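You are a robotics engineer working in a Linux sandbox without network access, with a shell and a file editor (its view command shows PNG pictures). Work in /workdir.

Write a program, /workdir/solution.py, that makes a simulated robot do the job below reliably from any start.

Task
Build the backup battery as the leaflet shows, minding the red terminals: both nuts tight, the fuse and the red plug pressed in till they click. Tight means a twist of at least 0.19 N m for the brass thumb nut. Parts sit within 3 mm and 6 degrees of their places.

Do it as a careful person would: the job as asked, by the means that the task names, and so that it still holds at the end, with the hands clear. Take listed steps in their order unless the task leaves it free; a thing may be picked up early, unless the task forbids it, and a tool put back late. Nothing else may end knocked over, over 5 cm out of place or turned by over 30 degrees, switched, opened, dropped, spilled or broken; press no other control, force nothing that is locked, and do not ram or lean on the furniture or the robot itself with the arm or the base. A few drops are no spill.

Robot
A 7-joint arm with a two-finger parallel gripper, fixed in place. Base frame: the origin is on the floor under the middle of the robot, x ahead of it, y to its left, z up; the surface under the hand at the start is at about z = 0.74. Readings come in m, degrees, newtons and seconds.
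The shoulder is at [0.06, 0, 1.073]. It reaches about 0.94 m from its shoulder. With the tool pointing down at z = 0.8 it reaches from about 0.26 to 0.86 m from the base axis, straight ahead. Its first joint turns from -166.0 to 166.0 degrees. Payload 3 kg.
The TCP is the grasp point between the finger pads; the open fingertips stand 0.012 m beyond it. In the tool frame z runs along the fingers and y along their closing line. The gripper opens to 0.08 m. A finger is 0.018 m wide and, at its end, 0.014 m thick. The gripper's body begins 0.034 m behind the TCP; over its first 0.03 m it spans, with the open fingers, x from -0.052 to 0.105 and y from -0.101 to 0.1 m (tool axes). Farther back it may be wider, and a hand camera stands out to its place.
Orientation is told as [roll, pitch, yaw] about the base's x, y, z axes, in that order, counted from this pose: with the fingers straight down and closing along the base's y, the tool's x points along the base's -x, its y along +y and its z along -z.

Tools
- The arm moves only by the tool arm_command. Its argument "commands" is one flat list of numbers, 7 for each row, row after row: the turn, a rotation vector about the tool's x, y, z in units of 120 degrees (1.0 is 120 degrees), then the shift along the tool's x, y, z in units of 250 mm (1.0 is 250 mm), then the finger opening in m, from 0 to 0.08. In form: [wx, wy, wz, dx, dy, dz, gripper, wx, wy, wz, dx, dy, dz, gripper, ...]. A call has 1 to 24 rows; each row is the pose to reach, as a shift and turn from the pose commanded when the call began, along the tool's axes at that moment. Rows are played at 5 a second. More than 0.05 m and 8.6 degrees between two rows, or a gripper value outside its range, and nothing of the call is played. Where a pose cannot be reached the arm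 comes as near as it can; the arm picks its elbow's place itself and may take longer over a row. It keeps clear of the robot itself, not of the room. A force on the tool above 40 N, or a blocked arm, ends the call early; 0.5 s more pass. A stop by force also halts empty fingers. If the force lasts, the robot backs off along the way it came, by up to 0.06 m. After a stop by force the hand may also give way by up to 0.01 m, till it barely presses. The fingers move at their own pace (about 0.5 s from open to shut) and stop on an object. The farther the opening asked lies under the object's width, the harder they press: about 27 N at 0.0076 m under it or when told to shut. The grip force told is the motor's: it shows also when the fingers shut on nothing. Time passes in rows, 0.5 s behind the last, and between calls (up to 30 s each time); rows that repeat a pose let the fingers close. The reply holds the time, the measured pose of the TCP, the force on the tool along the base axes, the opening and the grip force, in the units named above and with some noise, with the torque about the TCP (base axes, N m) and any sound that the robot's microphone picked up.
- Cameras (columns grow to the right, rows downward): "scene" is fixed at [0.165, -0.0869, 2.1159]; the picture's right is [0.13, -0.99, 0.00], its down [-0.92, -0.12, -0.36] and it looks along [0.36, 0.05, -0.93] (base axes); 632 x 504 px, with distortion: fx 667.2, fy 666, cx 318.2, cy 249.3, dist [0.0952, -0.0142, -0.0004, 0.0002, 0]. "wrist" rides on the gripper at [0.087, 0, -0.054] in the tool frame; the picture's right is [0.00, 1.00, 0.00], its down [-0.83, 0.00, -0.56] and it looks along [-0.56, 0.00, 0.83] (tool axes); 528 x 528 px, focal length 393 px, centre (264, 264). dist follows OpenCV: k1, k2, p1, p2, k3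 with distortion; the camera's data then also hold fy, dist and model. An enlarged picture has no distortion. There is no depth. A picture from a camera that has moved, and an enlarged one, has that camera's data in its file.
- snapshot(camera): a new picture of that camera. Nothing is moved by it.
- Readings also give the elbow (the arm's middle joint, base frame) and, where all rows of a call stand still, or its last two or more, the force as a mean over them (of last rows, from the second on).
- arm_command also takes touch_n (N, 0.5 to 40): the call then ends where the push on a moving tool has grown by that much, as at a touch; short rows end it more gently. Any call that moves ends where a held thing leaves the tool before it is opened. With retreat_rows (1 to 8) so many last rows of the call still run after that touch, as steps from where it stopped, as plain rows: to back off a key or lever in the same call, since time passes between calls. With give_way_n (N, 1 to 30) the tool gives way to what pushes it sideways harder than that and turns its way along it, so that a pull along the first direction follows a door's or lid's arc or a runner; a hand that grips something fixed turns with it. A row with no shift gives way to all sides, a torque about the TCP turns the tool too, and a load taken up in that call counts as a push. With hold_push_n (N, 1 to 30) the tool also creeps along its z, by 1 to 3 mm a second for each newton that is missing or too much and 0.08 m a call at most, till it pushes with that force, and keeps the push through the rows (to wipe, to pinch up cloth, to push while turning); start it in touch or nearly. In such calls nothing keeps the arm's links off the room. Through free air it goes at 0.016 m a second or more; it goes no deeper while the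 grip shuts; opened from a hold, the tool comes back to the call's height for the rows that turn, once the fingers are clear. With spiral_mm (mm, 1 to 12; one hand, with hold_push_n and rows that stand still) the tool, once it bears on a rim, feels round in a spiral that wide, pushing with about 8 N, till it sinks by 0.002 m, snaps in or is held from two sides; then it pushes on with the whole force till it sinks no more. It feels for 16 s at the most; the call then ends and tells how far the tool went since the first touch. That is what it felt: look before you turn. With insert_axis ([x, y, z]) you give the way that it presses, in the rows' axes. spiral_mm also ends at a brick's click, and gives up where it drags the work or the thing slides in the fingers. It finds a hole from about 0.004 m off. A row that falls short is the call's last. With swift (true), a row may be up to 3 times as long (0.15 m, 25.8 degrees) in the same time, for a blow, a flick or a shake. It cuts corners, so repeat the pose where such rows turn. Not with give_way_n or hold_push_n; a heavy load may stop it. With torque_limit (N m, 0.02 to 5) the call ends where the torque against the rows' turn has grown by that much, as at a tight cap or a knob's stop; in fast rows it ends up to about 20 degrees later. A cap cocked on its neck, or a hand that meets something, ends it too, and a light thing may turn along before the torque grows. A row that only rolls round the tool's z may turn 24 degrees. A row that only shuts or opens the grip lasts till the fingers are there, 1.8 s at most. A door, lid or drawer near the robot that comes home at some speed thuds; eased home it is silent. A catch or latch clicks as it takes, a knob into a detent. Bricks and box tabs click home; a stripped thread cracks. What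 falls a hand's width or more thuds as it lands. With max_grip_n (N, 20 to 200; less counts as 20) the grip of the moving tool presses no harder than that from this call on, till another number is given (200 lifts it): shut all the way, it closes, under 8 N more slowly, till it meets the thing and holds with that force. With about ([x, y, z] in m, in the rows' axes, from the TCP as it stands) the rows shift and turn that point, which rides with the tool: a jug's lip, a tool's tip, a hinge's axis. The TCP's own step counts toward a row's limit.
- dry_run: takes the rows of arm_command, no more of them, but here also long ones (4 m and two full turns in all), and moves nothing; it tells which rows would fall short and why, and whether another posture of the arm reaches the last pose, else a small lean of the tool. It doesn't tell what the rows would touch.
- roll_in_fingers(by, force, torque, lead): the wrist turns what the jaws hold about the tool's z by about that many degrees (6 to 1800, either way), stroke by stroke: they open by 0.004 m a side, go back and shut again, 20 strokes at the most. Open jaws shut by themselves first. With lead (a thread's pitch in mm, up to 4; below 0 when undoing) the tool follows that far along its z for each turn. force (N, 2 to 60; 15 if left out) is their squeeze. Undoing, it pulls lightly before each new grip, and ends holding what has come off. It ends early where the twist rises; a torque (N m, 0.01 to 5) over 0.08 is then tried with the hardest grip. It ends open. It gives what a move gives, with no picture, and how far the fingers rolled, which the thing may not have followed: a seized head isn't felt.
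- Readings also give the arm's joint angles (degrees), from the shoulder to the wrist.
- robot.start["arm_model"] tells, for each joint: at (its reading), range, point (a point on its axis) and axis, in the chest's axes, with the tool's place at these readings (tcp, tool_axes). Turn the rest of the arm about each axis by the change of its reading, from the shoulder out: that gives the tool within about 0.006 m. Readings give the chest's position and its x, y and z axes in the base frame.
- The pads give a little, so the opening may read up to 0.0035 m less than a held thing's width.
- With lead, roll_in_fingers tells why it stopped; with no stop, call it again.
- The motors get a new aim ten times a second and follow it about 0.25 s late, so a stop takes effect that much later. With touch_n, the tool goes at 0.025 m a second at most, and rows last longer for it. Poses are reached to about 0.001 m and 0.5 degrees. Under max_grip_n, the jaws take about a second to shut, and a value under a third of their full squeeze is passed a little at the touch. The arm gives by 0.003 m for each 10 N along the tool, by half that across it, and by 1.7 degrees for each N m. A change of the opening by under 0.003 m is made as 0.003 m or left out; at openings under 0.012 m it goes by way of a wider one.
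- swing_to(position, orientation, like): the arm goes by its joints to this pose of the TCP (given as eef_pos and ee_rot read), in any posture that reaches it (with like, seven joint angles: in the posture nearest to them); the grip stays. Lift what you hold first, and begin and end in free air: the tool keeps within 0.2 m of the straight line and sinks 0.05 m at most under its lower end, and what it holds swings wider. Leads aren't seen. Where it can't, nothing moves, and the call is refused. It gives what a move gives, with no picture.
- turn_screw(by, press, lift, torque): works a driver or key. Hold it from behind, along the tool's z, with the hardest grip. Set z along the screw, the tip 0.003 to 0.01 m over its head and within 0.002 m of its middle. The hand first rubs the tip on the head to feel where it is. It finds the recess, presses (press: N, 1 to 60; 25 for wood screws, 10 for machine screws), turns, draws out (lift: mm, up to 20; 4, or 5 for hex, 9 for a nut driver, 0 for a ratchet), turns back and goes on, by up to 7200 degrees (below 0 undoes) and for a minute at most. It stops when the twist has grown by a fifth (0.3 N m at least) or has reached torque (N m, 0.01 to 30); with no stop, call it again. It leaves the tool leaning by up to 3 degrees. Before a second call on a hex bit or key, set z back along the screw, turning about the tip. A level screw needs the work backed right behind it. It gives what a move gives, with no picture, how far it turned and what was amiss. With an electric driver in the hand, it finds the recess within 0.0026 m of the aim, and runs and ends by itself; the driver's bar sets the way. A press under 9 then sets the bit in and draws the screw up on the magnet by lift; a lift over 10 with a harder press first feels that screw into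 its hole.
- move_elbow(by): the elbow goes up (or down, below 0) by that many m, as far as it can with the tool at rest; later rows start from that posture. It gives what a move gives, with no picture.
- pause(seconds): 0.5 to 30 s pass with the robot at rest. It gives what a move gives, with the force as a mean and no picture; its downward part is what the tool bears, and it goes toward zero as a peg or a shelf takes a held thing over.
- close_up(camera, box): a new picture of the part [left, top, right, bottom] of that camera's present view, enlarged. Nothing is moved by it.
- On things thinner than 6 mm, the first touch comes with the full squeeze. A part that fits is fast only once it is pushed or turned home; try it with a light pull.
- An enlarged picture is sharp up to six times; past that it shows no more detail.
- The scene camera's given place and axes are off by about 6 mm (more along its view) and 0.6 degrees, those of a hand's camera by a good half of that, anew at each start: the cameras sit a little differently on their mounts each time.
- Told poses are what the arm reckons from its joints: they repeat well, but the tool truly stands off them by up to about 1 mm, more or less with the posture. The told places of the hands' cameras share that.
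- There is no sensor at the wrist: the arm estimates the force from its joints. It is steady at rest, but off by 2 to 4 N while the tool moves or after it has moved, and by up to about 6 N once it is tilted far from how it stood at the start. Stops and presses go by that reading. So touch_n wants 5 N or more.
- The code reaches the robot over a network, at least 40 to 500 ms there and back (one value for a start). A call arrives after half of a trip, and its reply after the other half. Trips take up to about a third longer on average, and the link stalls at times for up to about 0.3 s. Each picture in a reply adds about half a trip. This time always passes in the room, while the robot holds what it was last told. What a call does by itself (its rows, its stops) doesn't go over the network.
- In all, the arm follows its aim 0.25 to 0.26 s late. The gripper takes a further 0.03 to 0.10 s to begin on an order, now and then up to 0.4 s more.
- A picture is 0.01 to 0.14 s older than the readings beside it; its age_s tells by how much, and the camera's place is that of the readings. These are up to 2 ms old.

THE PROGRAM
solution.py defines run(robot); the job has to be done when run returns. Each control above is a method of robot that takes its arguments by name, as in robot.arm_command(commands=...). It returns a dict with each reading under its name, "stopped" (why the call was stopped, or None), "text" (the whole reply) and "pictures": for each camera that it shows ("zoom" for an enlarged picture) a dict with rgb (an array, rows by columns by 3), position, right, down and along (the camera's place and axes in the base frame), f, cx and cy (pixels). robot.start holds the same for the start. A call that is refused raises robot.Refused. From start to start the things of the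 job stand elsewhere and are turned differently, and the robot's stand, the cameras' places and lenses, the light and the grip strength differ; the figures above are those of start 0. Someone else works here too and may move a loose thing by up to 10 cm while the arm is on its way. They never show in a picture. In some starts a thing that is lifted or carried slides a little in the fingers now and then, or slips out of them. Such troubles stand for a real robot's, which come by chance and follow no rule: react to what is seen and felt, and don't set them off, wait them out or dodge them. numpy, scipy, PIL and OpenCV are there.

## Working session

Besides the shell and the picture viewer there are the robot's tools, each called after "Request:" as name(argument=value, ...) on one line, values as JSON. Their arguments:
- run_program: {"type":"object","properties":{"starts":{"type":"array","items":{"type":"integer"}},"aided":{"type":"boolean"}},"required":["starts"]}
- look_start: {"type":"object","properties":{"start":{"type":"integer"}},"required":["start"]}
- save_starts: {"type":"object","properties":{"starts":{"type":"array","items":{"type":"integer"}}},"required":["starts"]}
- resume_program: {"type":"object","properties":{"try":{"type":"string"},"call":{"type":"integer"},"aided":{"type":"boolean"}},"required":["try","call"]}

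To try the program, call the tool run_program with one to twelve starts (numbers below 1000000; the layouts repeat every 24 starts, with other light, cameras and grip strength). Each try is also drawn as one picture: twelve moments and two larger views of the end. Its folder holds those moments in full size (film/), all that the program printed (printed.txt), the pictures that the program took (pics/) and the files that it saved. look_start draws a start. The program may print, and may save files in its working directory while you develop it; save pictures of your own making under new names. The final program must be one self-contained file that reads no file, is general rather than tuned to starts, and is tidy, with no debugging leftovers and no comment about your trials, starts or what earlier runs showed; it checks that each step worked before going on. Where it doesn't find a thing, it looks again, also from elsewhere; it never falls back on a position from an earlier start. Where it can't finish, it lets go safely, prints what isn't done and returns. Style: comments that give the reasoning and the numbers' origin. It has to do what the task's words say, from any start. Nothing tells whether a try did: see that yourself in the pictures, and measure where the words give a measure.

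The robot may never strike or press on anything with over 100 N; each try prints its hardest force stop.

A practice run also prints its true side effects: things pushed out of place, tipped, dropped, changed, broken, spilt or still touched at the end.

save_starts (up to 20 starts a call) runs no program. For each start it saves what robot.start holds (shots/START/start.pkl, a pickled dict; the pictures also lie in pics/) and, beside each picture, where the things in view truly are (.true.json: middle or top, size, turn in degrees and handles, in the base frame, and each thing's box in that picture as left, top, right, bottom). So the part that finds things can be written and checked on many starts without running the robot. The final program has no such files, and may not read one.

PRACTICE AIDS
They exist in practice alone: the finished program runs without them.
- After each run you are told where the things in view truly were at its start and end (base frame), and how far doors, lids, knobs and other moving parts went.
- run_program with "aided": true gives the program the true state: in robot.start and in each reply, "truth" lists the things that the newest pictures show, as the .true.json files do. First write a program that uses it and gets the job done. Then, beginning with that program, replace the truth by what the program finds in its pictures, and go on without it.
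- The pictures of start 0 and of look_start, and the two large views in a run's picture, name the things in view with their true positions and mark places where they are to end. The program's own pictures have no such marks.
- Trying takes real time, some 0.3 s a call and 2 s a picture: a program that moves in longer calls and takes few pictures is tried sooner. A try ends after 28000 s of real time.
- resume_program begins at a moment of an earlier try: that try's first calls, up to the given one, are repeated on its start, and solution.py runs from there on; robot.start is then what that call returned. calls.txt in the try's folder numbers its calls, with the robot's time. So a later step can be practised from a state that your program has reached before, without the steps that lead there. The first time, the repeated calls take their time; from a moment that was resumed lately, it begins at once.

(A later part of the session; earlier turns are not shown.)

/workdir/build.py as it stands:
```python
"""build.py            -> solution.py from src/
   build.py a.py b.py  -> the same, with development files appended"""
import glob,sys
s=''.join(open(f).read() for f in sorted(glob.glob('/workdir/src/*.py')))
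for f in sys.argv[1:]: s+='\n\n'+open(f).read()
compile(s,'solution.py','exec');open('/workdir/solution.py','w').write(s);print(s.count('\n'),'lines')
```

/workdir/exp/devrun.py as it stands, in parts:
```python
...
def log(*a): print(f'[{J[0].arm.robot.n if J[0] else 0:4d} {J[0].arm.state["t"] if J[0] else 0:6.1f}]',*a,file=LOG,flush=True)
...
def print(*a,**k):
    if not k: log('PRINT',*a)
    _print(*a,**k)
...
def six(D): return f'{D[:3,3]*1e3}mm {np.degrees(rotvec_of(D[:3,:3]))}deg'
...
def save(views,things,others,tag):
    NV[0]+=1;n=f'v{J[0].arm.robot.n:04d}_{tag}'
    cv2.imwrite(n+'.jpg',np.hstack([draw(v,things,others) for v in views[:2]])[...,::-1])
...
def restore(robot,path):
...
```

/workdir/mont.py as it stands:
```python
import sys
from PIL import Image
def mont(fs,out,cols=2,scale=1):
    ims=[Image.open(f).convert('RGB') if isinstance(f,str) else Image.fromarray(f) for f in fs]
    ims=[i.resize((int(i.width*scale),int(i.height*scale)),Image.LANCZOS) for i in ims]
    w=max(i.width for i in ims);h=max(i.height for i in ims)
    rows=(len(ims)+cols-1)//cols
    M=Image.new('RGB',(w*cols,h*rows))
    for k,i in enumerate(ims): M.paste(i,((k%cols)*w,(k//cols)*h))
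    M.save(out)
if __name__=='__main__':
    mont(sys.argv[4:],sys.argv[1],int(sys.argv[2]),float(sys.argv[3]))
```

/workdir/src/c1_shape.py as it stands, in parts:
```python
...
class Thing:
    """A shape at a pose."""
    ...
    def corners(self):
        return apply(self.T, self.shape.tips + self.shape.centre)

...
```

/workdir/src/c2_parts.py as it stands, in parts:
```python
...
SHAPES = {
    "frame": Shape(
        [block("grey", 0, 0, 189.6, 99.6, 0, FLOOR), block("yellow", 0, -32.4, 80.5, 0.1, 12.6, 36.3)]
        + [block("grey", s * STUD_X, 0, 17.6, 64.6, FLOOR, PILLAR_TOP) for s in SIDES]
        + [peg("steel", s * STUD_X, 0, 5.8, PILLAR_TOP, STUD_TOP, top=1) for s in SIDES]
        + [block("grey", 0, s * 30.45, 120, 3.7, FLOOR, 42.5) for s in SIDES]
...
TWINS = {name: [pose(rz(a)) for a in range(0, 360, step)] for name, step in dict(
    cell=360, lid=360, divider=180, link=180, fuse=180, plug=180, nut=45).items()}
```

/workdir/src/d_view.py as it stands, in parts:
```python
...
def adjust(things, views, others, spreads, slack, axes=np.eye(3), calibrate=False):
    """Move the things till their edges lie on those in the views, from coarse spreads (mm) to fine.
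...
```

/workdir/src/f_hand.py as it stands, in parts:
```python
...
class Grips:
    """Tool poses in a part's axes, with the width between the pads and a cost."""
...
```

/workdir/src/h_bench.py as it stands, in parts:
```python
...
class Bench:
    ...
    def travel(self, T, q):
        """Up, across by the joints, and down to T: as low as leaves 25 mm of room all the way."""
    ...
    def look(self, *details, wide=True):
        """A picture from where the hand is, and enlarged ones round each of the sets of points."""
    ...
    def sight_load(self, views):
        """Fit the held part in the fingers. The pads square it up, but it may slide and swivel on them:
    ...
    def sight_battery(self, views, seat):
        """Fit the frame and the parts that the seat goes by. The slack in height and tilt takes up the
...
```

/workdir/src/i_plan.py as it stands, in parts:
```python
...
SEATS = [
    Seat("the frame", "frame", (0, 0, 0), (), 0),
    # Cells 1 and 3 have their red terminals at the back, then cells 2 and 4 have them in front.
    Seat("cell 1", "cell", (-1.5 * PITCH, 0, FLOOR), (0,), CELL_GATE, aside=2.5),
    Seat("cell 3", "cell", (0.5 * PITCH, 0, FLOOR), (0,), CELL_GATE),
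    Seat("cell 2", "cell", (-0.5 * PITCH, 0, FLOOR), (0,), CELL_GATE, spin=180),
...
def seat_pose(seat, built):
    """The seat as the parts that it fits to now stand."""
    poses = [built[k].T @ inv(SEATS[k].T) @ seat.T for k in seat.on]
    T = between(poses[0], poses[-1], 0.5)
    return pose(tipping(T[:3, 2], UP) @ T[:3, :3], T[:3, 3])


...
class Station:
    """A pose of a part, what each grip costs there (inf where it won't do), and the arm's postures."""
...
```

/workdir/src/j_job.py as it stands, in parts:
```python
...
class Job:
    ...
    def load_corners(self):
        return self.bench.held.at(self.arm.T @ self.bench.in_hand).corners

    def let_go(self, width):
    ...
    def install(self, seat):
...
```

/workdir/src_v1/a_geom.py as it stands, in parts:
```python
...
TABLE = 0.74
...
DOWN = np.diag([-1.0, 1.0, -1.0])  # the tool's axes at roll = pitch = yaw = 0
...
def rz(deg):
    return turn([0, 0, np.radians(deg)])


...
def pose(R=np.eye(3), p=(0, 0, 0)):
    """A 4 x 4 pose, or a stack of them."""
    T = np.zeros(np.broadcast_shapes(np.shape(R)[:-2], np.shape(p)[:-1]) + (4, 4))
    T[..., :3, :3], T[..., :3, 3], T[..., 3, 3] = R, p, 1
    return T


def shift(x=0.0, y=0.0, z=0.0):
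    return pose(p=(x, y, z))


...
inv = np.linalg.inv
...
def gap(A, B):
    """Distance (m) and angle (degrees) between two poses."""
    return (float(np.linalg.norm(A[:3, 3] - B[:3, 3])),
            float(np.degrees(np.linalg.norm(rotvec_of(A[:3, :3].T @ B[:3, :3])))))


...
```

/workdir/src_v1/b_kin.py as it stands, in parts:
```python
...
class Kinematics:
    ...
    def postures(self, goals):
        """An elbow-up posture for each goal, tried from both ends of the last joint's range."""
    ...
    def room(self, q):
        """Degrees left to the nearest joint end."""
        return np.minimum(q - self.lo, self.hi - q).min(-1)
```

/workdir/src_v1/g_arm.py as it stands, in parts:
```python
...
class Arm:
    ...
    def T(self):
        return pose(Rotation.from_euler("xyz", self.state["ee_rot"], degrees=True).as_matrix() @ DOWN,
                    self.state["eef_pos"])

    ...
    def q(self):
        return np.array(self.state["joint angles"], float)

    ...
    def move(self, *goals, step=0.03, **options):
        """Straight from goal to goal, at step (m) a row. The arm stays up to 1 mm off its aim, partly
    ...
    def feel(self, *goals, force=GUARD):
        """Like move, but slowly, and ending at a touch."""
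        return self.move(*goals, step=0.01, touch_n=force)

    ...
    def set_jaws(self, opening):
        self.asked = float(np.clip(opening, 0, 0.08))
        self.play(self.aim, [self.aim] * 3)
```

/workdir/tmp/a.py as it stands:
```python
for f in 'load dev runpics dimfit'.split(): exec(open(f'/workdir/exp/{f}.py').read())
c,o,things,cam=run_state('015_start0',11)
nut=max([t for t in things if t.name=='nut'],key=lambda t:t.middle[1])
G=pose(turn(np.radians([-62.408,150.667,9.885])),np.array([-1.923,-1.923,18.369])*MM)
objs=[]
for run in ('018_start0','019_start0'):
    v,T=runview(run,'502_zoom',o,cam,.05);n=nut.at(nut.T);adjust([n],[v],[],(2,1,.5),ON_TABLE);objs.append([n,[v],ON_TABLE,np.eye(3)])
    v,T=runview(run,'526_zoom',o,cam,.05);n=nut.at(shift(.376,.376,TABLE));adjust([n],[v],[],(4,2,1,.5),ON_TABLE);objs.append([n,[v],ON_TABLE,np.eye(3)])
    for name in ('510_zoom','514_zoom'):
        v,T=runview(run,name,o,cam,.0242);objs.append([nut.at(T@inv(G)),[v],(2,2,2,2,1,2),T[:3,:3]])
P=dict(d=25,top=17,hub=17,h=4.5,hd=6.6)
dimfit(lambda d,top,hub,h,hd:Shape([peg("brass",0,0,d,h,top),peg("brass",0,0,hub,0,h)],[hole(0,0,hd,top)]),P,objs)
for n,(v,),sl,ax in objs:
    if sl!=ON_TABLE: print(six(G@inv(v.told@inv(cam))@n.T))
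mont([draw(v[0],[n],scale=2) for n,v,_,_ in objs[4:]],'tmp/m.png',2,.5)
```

```bash
cd /workdir; grep -v "! roll_in_fingers None" runs/024_start0/log.txt | cut -c15-200 
```

```text
plan the left nut cost 1.3 at [0.59 0.02 0.75] w 25.0 tcp [-1.92 -1.92 18.37] lean 18>18 seat 2.3s
  inspect [0.84 0.81] [-0.28 -0.06 -0.  ]mm [-0.    0.    9.05]deg lift -0.0 tilt 0
  load 0.73 [ 0.42  0.42 -0.43]mm [ 0.12 -0.03  0.14]deg g 0.0242
  battery [0.43] [ 0.26 -0.45  0.04]mm [-0.    0.    0.22]deg
   ! arm_command stopped in row 1: the force on the tool changed by as much as was asked; the commanded pose now lies on the row's line, as far along as the tool got F [-0.5, 2.1, 1.1] g
  battery [0.] [-0.    0.03 -0.01]mm [-0.  0. -0.]deg
VERIFY the left nut 0.83 [-0.2  0.2  0.4]mm [-0.31 -0.09 -0.23]deg
   truth 41.0 [ 0.07 -0.02  6.43]
   truth -29.0 [-0.18 -0.24  6.07]
   truth -20.0 [ 0.14 -0.19  5.35]
   truth -12.0 [-0.36 -0.39  4.11]
   truth -1.0 [-0.44 -0.52  3.22]
   truth 9.0 [-0.52 -0.94  2.37]
   truth 19.0 [-0.21 -1.22  1.45]
   truth -121.0 [-0.59 -1.38  1.  ]
RIF 5
   truth 179.0 [-0.84 -1.43  0.45]
RIF 5
   truth 118.0 [-0.97 -1.39  0.18]
RIF 5
   truth 58.0 [-0.8  -1.13  0.2 ]
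RIF 5
   truth 39.0 [-0.76 -1.33  0.22]
RIF 5
   truth 38.0 [-0.94 -1.57  0.1 ]
RIF 5
   truth 37.0 [-0.79 -1.64  0.22]
RIF 10
   truth 37.0 [-0.77 -1.6   0.09]
RIF 10
   truth 37.0 [-0.92 -1.96  0.28]
RIF 15
   truth 36.0 [-0.69 -2.11  0.48]
RIF 15
   truth 36.0 [-0.77 -2.07  0.29]
RIF 20
   truth 36.0 [-0.78 -2.41  0.18]
RIF 20
   truth 36.0 [-0.94 -2.37  0.12]
   ! roll_in_fingers it turns too hard, or the strokes slip, at about 0.34 N m F [0.8, 0.4, -0.4] g 0.0377 ['fingers rolled: 8.0', 'strokes: 2', 'stopped: it turns too hard, or the strok
RIF 30
   truth 40.0 [-1.14 -2.37  0.26]
   ! roll_in_fingers it turns too hard, or the strokes slip, at about 0.26 N m F [0.2, 0.9, -0.6] g 0.0377 ['fingers rolled: 9.0', 'strokes: 2', 'stopped: it turns too hard, or the strok
RIF 30
   truth 40.0 [-1.11 -2.36  0.1 ]
shallow {'z': 24} M [-0.12 -0.01  0.08  0.2 ] 0.04 lag 0.30 0.0239
   truth 34.0 [-1.16 -2.64  0.24]
slow {} M [-0.1  -0.01  0.04] -0.02 lag 0.27 0.0242
   truth 33.0 [-1.46 -2.95  0.09]
slow {} M [ 0.15 -0.01 -0.08] 0.02 lag 0.20 0.0242
   truth 32.0 [-1.44 -2.62  0.23]
mid {} M [-0.17 -0.13  0.11  0.3 ] 0.03 lag 0.32 0.0242
   truth 31.0 [-1.43 -2.57  0.15]
mid {} M [ 0.19  0.12 -0.08 -0.2 ] 0.01 lag 0.25 0.0242
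   truth 30.0 [-1.66 -2.79  0.12]
fast {} M [ 0.09  0.13 -0.07 -0.02] 0.03 lag 0.40 0.0242
   truth 29.0 [-2.06 -3.21  0.3 ]
fast {} M [ 0.25  0.02 -0.02  0.12] 0.09 lag 0.12 0.0242
   truth 29.0 [-2.48 -3.53  0.31]
deep {'z': 15} M [0.1  0.15 0.24 0.11] 0.15 lag 0.25 0.0244
   truth 29.0 [-2.34 -3.38 -0.14]
deep {'z': 15} M [0.23 0.22 0.13 0.13] 0.18 lag 0.25 0.0244
   truth 28.0 [-2.36 -3.52 -0.07]
deep fast {'z': 15} M [ 0.18  0.24  0.02 -0.03] 0.10 lag 0.15 0.0244
   truth 28.0 [-2.46 -3.83  0.42]
off {'z': 15, 'x': 1.5} M [-0.01  0.16  0.04  0.27] 0.12 lag 0.10 0.0244
   truth 27.0 [-2.67 -3.74  0.25]
off {'z': 15, 'x': 4} M [0.13 0.1  0.68 0.22] 0.28 lag 0.33 0.0242
   truth 22.0 [-3.09 -3.97  0.04]
```

```bash
cd /workdir
cat > tmp/x.py <<'E'
def run(robot):
    job=restore(robot,'/workdir/runs/015_start0/cp_11.pkl');arm,bench=job.arm,job.bench
    for p in ((.564,.326),(.47,.21)): bench.things.append(Thing('link',SHAPES['link'],shift(*p,TABLE)))
    bench.check_around=lambda *a:None
    bench.built+=[bench.built[0]]*2
    def insert(station,width):
        seat=station.seat
        twin = min(TWINS[seat.name], key=lambda twin: gap(seat_pose(seat, bench.built) @ twin, station.T)[1])
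        def tool(up, x=0.0, y=0.0):
            return seat_pose(seat, bench.built) @ shift(x, y, up) @ twin @ inv(bench.in_hand)
        def sight():
            views = bench.look(np.vstack([job.load_corners(), bench.held.at(tool(seat.gate) @ bench.in_hand).corners]))
            bench.sight_load(views);bench.sight_battery(views, seat)
        H=lambda:six(inv(seat_pose(seat,bench.built)@twin)@arm.T@bench.in_hand)+f" F {arm.state['wrist_force']}"
        grip = Grips([inv(bench.in_hand)], [width], [0])
        bench.travel(tool(station.rise), Station(bench, bench.held, station.T, grip, seat, room=0).postures[0])
        sight();arm.feel(tool(seat.gate+.008));sight()
        for _ in range(2): arm.feel(tool(seat.gate+.005));arm.feel(tool(seat.gate+.0015))
        log('over',H())
        for up in np.arange(seat.gate-.001,-.004,-.0015):
            ok=arm.feel(tool(up),force=8);log('down %.1f'%(up*1e3),H())
            if not ok or arm.state['wrist_force'][2]>6: break
        sight();log('seen',H());part=bench.held
        job.let_go(width)
        def see():
            views=bench.look(part.corners);e=adjust([part],views,bench.things,(3,2,1,.5),(5,5,3,2,2,4));log('  part',e,six(inv(seat_pose(seat,bench.built)@twin)@part.T));save(views,[part],bench.things,'part')
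            log([t for t in arm.robot.truth or [] if seat.name in t['name'] and 'block' not in t['name']])
        S=seat_pose(seat,bench.built);top=part.shape.corners[:,2].max()
        cands=np.array([S@pose(rz(a)@DOWN,(0,0,top+.012+.05)) for a in (0,180)]);q,ok=arm.kin.postures(cands);k=np.argmax(arm.kin.room(q)*ok)
        arm.set_jaws(.05);bench.travel(cands[k],q[k]);see();arm.set_jaws(0)
        at=lambda z:shift(z=z-.05)@cands[k]
        arm.feel(at(.015))
        for z in np.arange(.008,-.011,-.001):
            arm.move(at(z));log('press %.0f'%(z*1e3),(inv(at(0))@arm.T)[:3,3]*-1e3,arm.state['wrist_force'])
            if arm.state['wrist_force'][2]>28 or arm.state['stopped']: break
        arm.move(at(.05));arm.set_jaws(.05);see()
    job.insert=insert;job.verify=lambda part,seat:bench.built.append(part)
    for k in (14,15):
        try: job.install(SEATS[k])
        except Exception: log(traceback.format_exc());break
E
python3 build.py exp/devrun.py exp/hooks.py tmp/x.py
```

```text
1785 lines
```

Request:
resume_program(try="015_start0", call=444, aided=true)

```text
start 0: the program ran to its end; ended at 783 s after 144 calls; force stops 0; side effects: none; picture: runs/025_start0/film.png
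truly, at the start (base frame, m): battery frame middle [0.643, -0.114, 0.821], turned -88.0 degrees; blue battery cell middle [0.621, 0.326, 0.79], turned -75.0 degrees; blue battery cell middle [0.581, 0.108, 0.79], turned 83.0 degrees; blue battery cell middle [0.762, 0.168, 0.79], turned -168.0 degrees; blue battery cell middle [0.578, 0.268, 0.79], turned 90.0 degrees; green cell divider middle [0.669, 0.164, 0.796], turned -85.0 degrees; orange cell link middle [0.48, -0.413, 0.753], turned -170.0 degrees; green cell divider middle [0.673, 0.121, 0.796], turned -85.0 degrees; orange cell link middle [0.74, -0.192, 0.753], turned -6.0 degrees; green cell divider middle [0.676, 0.084, 0.796], turned -85.0 degrees; orange cell link middle [0.756, -0.143, 0.753], turned -152.0 degrees; black battery lid middle [0.878, -0.243, 0.764], turned -4.0 degrees; brass thumb nut middle [0.59, 0.016, 0.748], turned -86.0 degrees; brass thumb nut middle [0.556, -0.122, 0.748], turned -64.0 degrees; yellow fuse middle [0.641, 0.019, 0.744], turned -65.0 degrees; red isolator plug middle [0.461, -0.355, 0.749], turned 105.0 degrees
truly, at the end (base frame, m): battery frame middle [0.643, -0.114, 0.821], turned -88.0 degrees; blue battery cell middle [0.645, -0.16, 0.799], turned 92.0 degrees; blue battery cell middle [0.644, -0.129, 0.799], turned -88.0 degrees; orange cell link middle [0.564, 0.326, 0.747], turned 22.0 degrees; orange cell link middle [0.47, 0.21, 0.753], turned 48.0 degrees; black battery lid middle [0.643, -0.113, 0.878], turned -87.0 degrees; brass thumb nut middle [0.556, -0.122, 0.748], turned -64.0 degrees; yellow fuse middle [0.641, -0.077, 0.903], turned 92.0 degrees; red isolator plug middle [0.645, -0.149, 0.906], turned -89.0 degrees; link board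 middle [0.58, -0.26, 0.747], turned -90.0 degrees; lid rest middle [0.715, -0.325, 0.756], turned -90.0 degrees; fuse block middle [0.615, -0.37, 0.748], turned -90.0 degrees; divider rack middle [0.672, 0.122, 0.755], turned -85.0 degrees
```

```bash
cd /workdir; cut -c15-250 runs/025_start0/log.txt; ls runs/025_start0 
```

```text
plan the fuse cost 14.2 at [0.64 0.02 0.74] w 29.0 tcp [12.16  0.   22.87] lean 18>18 table [0.39 0.37 0.74] 1.3s
  inspect [0.91 0.77] [-0.   -0.07  0.25]mm [-0.08  0.   -0.  ]deg lift -0.0 tilt 90
  load 0.72 [ 0.38 -0.   -0.15]mm [-0.    0.24  0.03]deg g 0.0283
  load 0.65 [-0.94 -0.29  0.04]mm [ 0.17 -0.   -0.04]deg g 0.0283
plan the fuse cost 6.4 at [0.38 0.37 0.74] w 29.0 tcp [12.24  0.   22.58] lean 12>78 seat 0.2s
  inspect [0.95 0.82] [-0.16  0.58 -0.12]mm [-0.07 -0.04 -0.09]deg lift -0.0 tilt 90
  load 0.78 [ 0.44 -0.03 -0.04]mm [-0.38  0.37  0.02]deg g 0.0281
  battery [0.28 0.68] [-0.04  0.67  0.13]mm [-0.   0.   0.2]deg
  load 0.79 [ 0.71 -0.15  0.39]mm [-0.08 -0.39 -0.07]deg g 0.0281
  battery [0.26 0.73] [-0.03  0.13 -0.04]mm [ 0.    0.   -0.03]deg
over [ 0.68 -0.18 12.28]mm [ 0.15 -0.01 -0.09]deg F [-2.8, 4.9, 0.5]
down 9.2 [-0.02 -0.33  9.68]mm [ 0.15 -0.01 -0.19]deg F [-3.7, 7.0, 3.6]
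down 7.7 [0.14 0.45 8.51]mm [ 0.09  0.19 -0.19]deg F [-2.2, 7.8, 5.9]
down 6.2 [-0.07  0.25  6.91]mm [ 0.07  0.19 -0.19]deg F [-1.9, 7.0, 5.9]
down 4.7 [-0.12  0.14  6.43]mm [ 0.05  0.29 -0.19]deg F [-4.0, 7.4, 7.9]
  load 0.79 [-0.11  0.03 -0.  ]mm [-0.43  0.23  0.18]deg g 0.0281
  battery [0.24 0.75] [ 0.45 -0.3  -0.1 ]mm [-0.    0.    0.12]deg
seen [ 0.23 -0.13  6.53]mm [-0.38  0.52 -0.13]deg F [-4.0, 7.4, 7.9]
  part [0.857063043287146] [-0.2   0.47  6.55]mm [ 1.47 -0.84 -0.89]deg
[{'name': 'yellow fuse', 'centre': [0.642, -0.079, 0.909], 'size': [0.009, 0.029, 0.032], 'yaw': 92.0, 'tilt': 2, 'foot_top_z': [0.892, 0.925]}]
press 8 [ 0.44 -0.    8.02] [-0.7, 1.9, 0.4]
press 7 [-0.86  0.03  6.72] [-1.1, 2.2, 0.5]
press 6 [ 0.25 -0.11  6.62] [-2.7, 1.3, 2.3]
press 5 [ 0.26 -0.31  6.42] [-3.6, 1.6, 4.9]
press 4 [0.13 0.28 6.22] [-4.6, 1.7, 8.7]
press 3 [0.04 0.08 5.32] [-3.7, 2.0, 10.1]
press 2 [-0.18  0.37  4.82] [-4.9, 1.9, 14.4]
   ! arm_command None F [-0.8, 2.6, 10.4] g 0.0 ['heard: snap']
press 1 [-0.29  0.66  1.02] [-0.8, 2.6, 10.4]
press 0 [-0.39  0.66  1.02] [-1.3, 2.8, 11.1]
press -1 [-0.29  0.76  1.02] [1.2, 1.2, 13.9]
press -2 [-0.39  0.76  0.92] [0.2, 1.8, 17.9]
press -3 [-0.39  0.76  0.92] [-0.8, 2.7, 25.9]
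press -4 [-0.29  0.76  0.92] [-1.0, 1.3, 33.9]
  part [0.8530123706910825] [0.63 0.82 0.93]mm [-0.15 -0.42 -0.88]deg
[{'name': 'yellow fuse', 'centre': [0.641, -0.078, 0.903], 'size': [0.009, 0.029, 0.032], 'yaw': 92.0, 'tilt': 0, 'foot_top_z': [0.887, 0.919]}]
plan the plug cost 5.2 at [ 0.46 -0.36  0.75] w 30.0 tcp [11.92  0.   28.4 ] lean 48>60 seat 0.5s
  inspect [0.93 0.73] [0.   0.29 0.01]mm [ 0.43 -0.   -0.14]deg lift -0.0 tilt 108
  load 0.62 [-3.31 -0.7  -1.19]mm [-0.03  3.1   0.14]deg g 0.029
  battery [0.19 0.3 ] [-10.37  -0.36   0.13]mm [ 0.    0.   -0.36]deg
  load 0.62 [-0.53  0.34  0.46]mm [0.23 0.1  0.12]deg g 0.029
  battery [0.15 0.25] [ 7.76 -1.35 -0.99]mm [ 0.   -0.   -0.22]deg
over [-0.49  0.35 13.91]mm [0.15 0.2  0.2 ]deg F [-0.5, 2.1, -2.0]
down 11.0 [ 0.45 -0.18 10.38]mm [0.15 0.1  0.2 ]deg F [-0.6, 2.6, -1.3]
down 9.5 [ 0.39 -0.4   9.21]mm [0.15 0.2  0.3 ]deg F [-0.9, 2.4, -1.3]
down 8.0 [ 0.39 -0.3   8.31]mm [0.15 0.2  0.3 ]deg F [-1.2, 3.3, -2.3]
down 6.5 [ 0.2  -0.2   7.01]mm [0.15 0.2  0.3 ]deg F [-1.1, 3.5, -2.5]
down 5.0 [ 0.04 -0.36  4.98]mm [0.15 0.1  0.2 ]deg F [-0.9, 1.2, -2.2]
down 3.5 [0.07 0.31 3.88]mm [0.15 0.1  0.3 ]deg F [0.8, 1.6, -1.8]
down 2.0 [0.01 0.23 3.11]mm [0.2  0.2  0.32]deg F [0.9, 1.8, 0.5]
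down 0.5 [0.06 0.36 3.03]mm [0.26 0.3  0.34]deg F [0.1, 2.1, 4.1]
down -1.0 [0.11 0.42 2.96]mm [0.42 0.4  0.38]deg F [0.4, 1.7, 10.5]
  load 0.60 [ 0.09  0.08 -0.47]mm [ 0.25 -0.11  0.37]deg g 0.029
  battery [0.31 0.16] [ 2.47 -0.02  3.84]mm [ 0.   0.  -0.1]deg
seen [-2.27  0.52 -1.35]mm [0.67 0.29 0.85]deg F [0.4, 1.7, 10.5]
  part [0.7123649941296324] [-0.99  0.71 -1.37]mm [ 0.22 -0.65 -1.06]deg
[{'name': 'red isolator plug', 'centre': [0.644, -0.149, 0.907], 'size': [0.02, 0.03, 0.038], 'yaw': -89.0, 'tilt': 0, 'foot_top_z': [0.888, 0.926]}]
press 8 [0.38 0.28 7.46] [0.1, 0.2, 0.3]
press 7 [0.38 0.38 7.86] [0.1, 0.2, 0.4]
press 6 [-0.49 -0.45  5.96] [1.0, 2.2, 0.0]
press 5 [-0.72  0.24  4.26] [0.5, 1.2, -0.8]
press 4 [0.37 0.58 4.56] [0.3, -0.3, -0.6]
press 3 [-0.5  -0.25  2.76] [0.6, 1.7, -0.4]
press 2 [ 0.5  -0.12  1.66] [0.4, 0.6, 0.2]
press 1 [-0.5  -0.05  1.86] [1.0, 1.1, 0.2]
press 0 [ 0.59 -0.02 -0.34] [1.2, 1.6, 1.1]
press -1 [-0.3  -0.15 -0.34] [0.9, 2.1, 3.4]
press -2 [-0.2  -0.24 -0.44] [0.3, 1.9, 5.2]
press -3 [-0.21 -0.04 -0.44] [-0.7, 2.3, 9.0]
press -4 [-0.31  0.05 -0.54] [-2.5, 2.5, 12.8]
   ! arm_command None F [-6.6, 2.9, 20.9] g 0.0 ['heard: snap']
press -5 [ 0.09  0.17 -1.54] [-6.6, 2.9, 20.9]
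press -6 [-0.02  0.26 -1.64] [-9.8, 4.4, 28.6]
  part [0.7143574902290488] [-0.87  1.06 -2.44]mm [ 0.15 -0.5  -0.97]deg
[{'name': 'red isolator plug', 'centre': [0.645, -0.149, 0.906], 'size': [0.02, 0.03, 0.038], 'yaw': -89.0, 'tilt': 0, 'foot_top_z': [0.887, 0.925]}]
calls.txt
film
film.png
log.txt
pics
printed.txt
solution.py
v0450_insp.jpg
v0471_insp.jpg
v0483_bat.jpg
v0486_bat.jpg
v0496_bat.jpg
v0505_part.jpg
v0524_part.jpg
v0529_insp.jpg
v0541_bat.jpg
v0544_bat.jpg
v0559_bat.jpg
v0567_part.jpg
v0588_part.jpg
```

```bash
cd /workdir; R=runs/025_start0; python3 mont.py tmp/m.png 1 0.9 $R/v0486_bat.jpg $R/v0541_bat.jpg $R/v0559_bat.jpg
```

```text
(no output)
```

View /workdir/tmp/m.png

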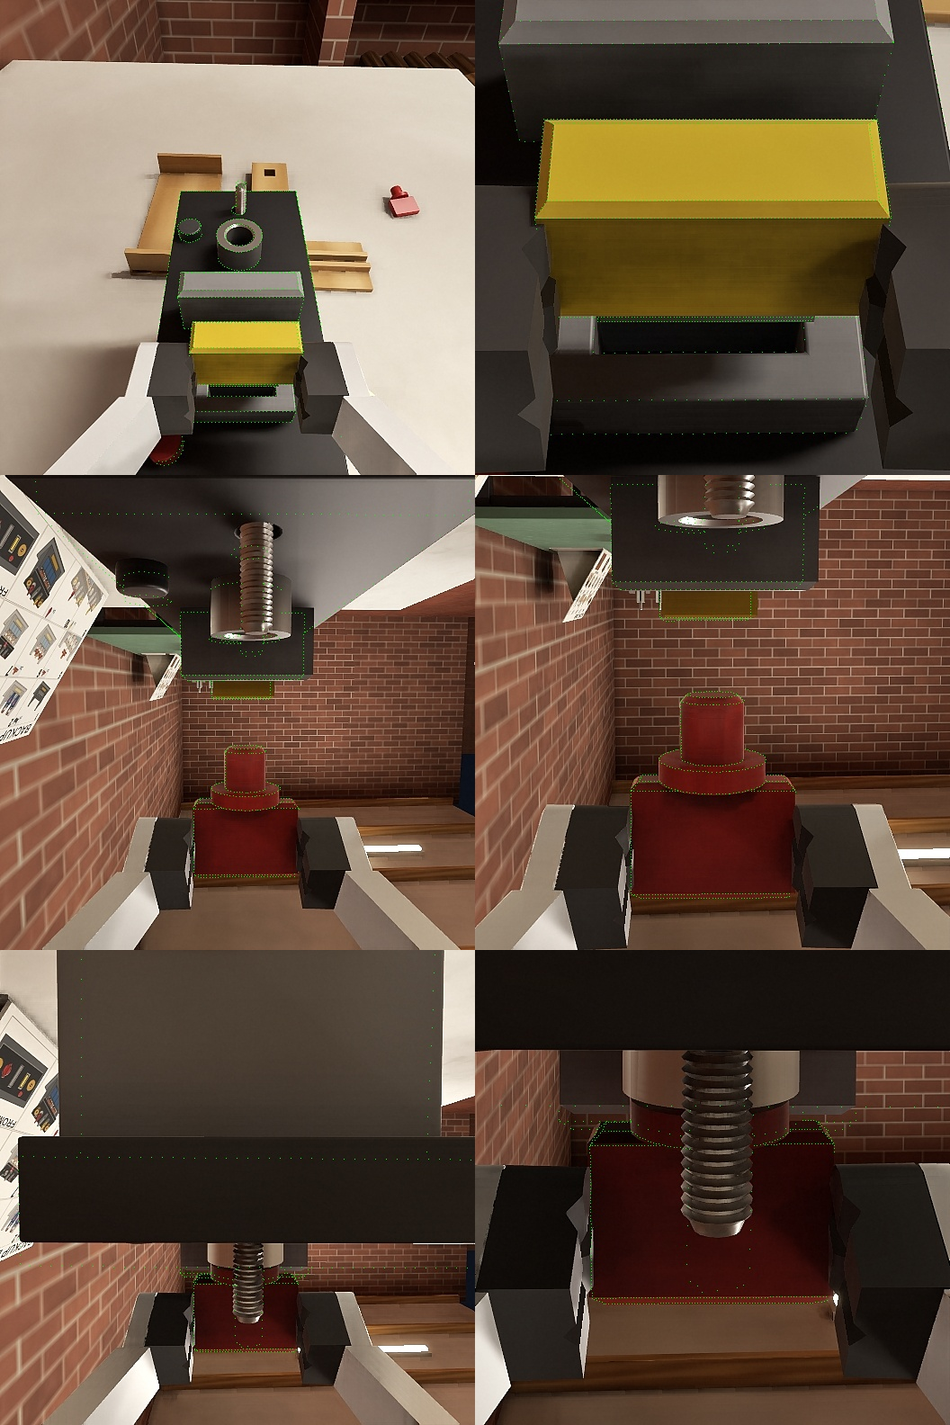

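```bash
cd /workdir; grep -h "VERIFY\|battery\|plan" runs/011_start0/log.txt runs/013_start0/log.txt runs/015_start0/log.txt | cut -c15-150 | head -60; python3 -c "
import pickle;s=pickle.load(open('shots/0/start.pkl','rb'));print(list(s))"; grep -h heard runs/01*/log.txt | cut -c1-300 | head -3; tail -3 runs/025_start0/calls.txt
```

```text
plan cell 1 cost 1.0 at [0.58 0.27 0.79] w 56.0 tcp [ 1.79  0.   81.52] lean 18>18 seat 0.4s
  battery [0.58] [ 0.07 -0.38  0.17]mm [0.  0.  0.1]deg
  battery [0.67] [-0.02 -0.02 -0.47]mm [-0.   -0.   -0.06]deg
  battery [0.65] [-0.13  0.14  0.08]mm [ 0.   -0.   -0.02]deg
VERIFY cell 1 0.74 [1.34 0.47 0.72]mm [ 0.04 -0.59 -0.04]deg
plan cell 3 cost 0.3 at [0.76 0.17 0.79] w 56.0 tcp [-0.61  0.   81.77] lean 6>6 seat 0.4s
  battery [0.56] [-0.11  0.31  0.5 ]mm [0.   0.   0.02]deg
  battery [0.65] [ 0.23  0.01 -0.43]mm [ 0.   -0.   -0.07]deg
  battery [0.68] [-0.13  0.5  -0.02]mm [-0.    0.    0.07]deg
VERIFY cell 3 0.84 [-0.8   0.26  1.09]mm [ 0.02  0.35 -0.19]deg
plan cell 2 cost 0.3 at [0.62 0.33 0.79] w 56.0 tcp [-0.61  0.   81.77] lean 6>6 seat 0.4s
  battery [0.46] [0.18 0.88 0.4 ]mm [ 0.    0.   -0.11]deg
  battery [0.69] [-0.02  0.03 -0.42]mm [ 0.   -0.    0.05]deg
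  battery [0.72] [-0.13 -0.08 -0.15]mm [0.   0.   0.08]deg
VERIFY cell 2 0.83 [-0.59 -0.13  1.21]mm [ 0.06  0.52 -0.06]deg
plan cell 4 cost 1.3 at [0.58 0.11 0.79] w 56.0 tcp [ 1.21  0.   81.67] lean 12>12 seat 0.3s
  battery [0.58] [-0.01 -0.37  0.29]mm [-0.   -0.   -0.03]deg
  battery [0.64] [ 0.14  0.06 -0.18]mm [-0.    0.   -0.15]deg
  battery [0.69] [-0.11 -0.1  -0.07]mm [ 0.   -0.    0.07]deg
VERIFY cell 4 0.75 [ 1.04 -0.08  0.99]mm [-0.08 -0.51  0.  ]deg
plan the left divider cost 1.2 at [0.68 0.08 0.8 ] w 16.0 tcp [ 0.29  0.   92.78] lean 6>6 seat 0.8s
  battery [0.58 0.61 0.57] [ 0.01 -0.63  0.59]mm [ 0.   -0.    0.05]deg
  battery [0.63 0.66 0.69] [ 0.02  0.01 -0.38]mm [-0.   -0.    0.02]deg
  battery [0.64 0.67 0.68] [-0.06  0.21 -0.07]mm [ 0.   -0.   -0.03]deg
  battery [0.64 0.67 0.7 ] [-0.01  0.28 -0.12]mm [ 0.   -0.    0.03]deg
  battery [0.64 0.68 0.75] [ 0.02 -0.25  0.02]mm [-0.    0.   -0.04]deg
  battery [0.62 0.66 0.65] [0.1  0.08 0.05]mm [0.   0.   0.01]deg
  battery [0.63 0.69 0.73] [-0.32 -0.    0.13]mm [ 0.   -0.    0.04]deg
plan the left divider cost 1.2 at [0.68 0.08 0.8 ] w 16.0 tcp [ 0.29  0.   92.78] lean 6>6 seat 1.0s
  battery [0.52 0.48 0.51] [ 0.1  -0.66  0.83]mm [ 0.   -0.    0.06]deg
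  battery [0.59 0.37 0.41] [-0.16  0.06 -0.35]mm [-0.    0.   -0.01]deg
  battery [0.62 0.46 0.54] [ 0.26  0.1  -0.45]mm [ 0.   -0.   -0.18]deg
VERIFY the left divider 0.67 [-0.2   0.46  0.88]mm [ 0.09 -0.21  0.12]deg
plan the middle divider cost 1.1 at [0.67 0.12 0.8 ] w 16.0 tcp [ 0.   0.  92.8] lean 0>0 seat 0.7s
  battery [0.57 0.48 0.52] [ 0.15  0.4  -0.52]mm [-0.    0.   -0.04]deg
  battery [0.54 0.45 0.37] [-0.17 -0.37  0.47]mm [ 0.    0.   -0.05]deg
  battery [0.63 0.48 0.58] [ 0.25  0.11 -0.28]mm [-0.    0.    0.02]deg
VERIFY the middle divider 0.71 [-0.01  0.01  0.83]mm [ 0.18 -0.29  0.09]deg
plan the right divider cost 0.9 at [0.67 0.16 0.8 ] w 16.0 tcp [ 0.29  0.   92.78] lean 6>6 seat 0.5s
  battery [0.57 0.5  0.52] [-0.05  0.18  0.26]mm [-0.   -0.   -0.01]deg
  battery [0.52 0.28 0.52] [ 0.06 -0.04 -0.19]mm [ 0.   -0.   -0.02]deg
  battery [0.6  0.55 0.54] [ 0.    0.26 -0.07]mm [0.   0.   0.01]deg
VERIFY the right divider 0.73 [-0.17 -0.66  0.94]mm [ 0.02 -0.22  0.04]deg
plan the rear link cost 2.0 at [ 0.48 -0.41  0.75] w 14.0 tcp [ 0.    1.83 24.61] lean 12>12 seat 0.6s
  battery [0.56 0.53 0.54] [ 0.19 -0.27  0.36]mm [-0.    0.    0.11]deg
  battery [0.65 0.54 0.54] [ 0.06 -0.26 -0.18]mm [-0.   -0.   -0.02]deg
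  battery [0.55 0.45 0.45] [-0.21  0.15  0.4 ]mm [-0.   -0.    0.14]deg
VERIFY the rear link 0.67 [-0.03 -0.03 -0.67]mm [0.27 0.06 0.55]deg
plan the left front link cost 5.8 at [ 0.74 -0.19  0.75] w 14.0 tcp [ 0.29  0.   18.78] lean 6>6 table [0.47 0.21 0.74] 4.3s
plan the left front link cost 1.7 at [0.47 0.21 0.75] w 14.0 tcp [-0.   -1.83 26.61] lean 12>12 seat 0.8s
  battery [0.53 0.49 0.56] [-0.18  0.22 -0.56]mm [-0.    0.   -0.15]deg
  battery [0.48 0.42 0.56] [ 0.04  0.16 -0.01]mm [ 0.   -0.    0.15]deg
  battery [0.47 0.5  0.55] [ 0.21 -0.25  0.39]mm [ 0.   -0.   -0.14]deg
VERIFY the left front link 0.80 [-0.11  0.05 -0.42]mm [0.07 0.07 0.29]deg
plan the right front link cost 7.9 at [ 0.76 -0.14  0.75] w 14.0 tcp [ 0.   0.  21.8] lean 0>0 table [0.47 0.21 0.74] 3.9s
plan the right front link cost 1.7 at [0.47 0.21 0.75] w 14.0 tcp [-0.   -1.83 26.61] lean 12>12 seat 0.4s
  battery [0.51 0.47 0.56] [-0.22 -0.52 -0.24]mm [0.   0.   0.17]deg
  battery [0.44 0.48 0.54] [ 0.09  0.25 -0.61]mm [-0.   -0.   -0.06]deg
  battery [0.49 0.5  0.54] [ 0.05 -0.23  0.37]mm [-0.   -0.    0.14]deg
VERIFY the right front link 0.76 [-0.46 -0.09 -0.46]mm [-0.15  0.05 -0.26]deg
['stopped', 'text', 't', 'eef_pos', 'ee_rot', 'wrist_force', 'torque', 'opening', 'grip_force', 'joint angles', 'elbow', 'chest position', 'chest axes', 'pictures', 'arm_model']
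[ 339  468.7]    ! arm_command stopped in row 5: the held thing left the tool; the commanded pose is now the measured one F [-0.5, 2.2, -0.3] g 0.0 ['heard: thud', 'stopped in row 5: the held thing left the tool; the commanded pose is now the measured one']
586 782.8 s arm_command
587 783.0 s snapshot
588 783.2 s close_up
```

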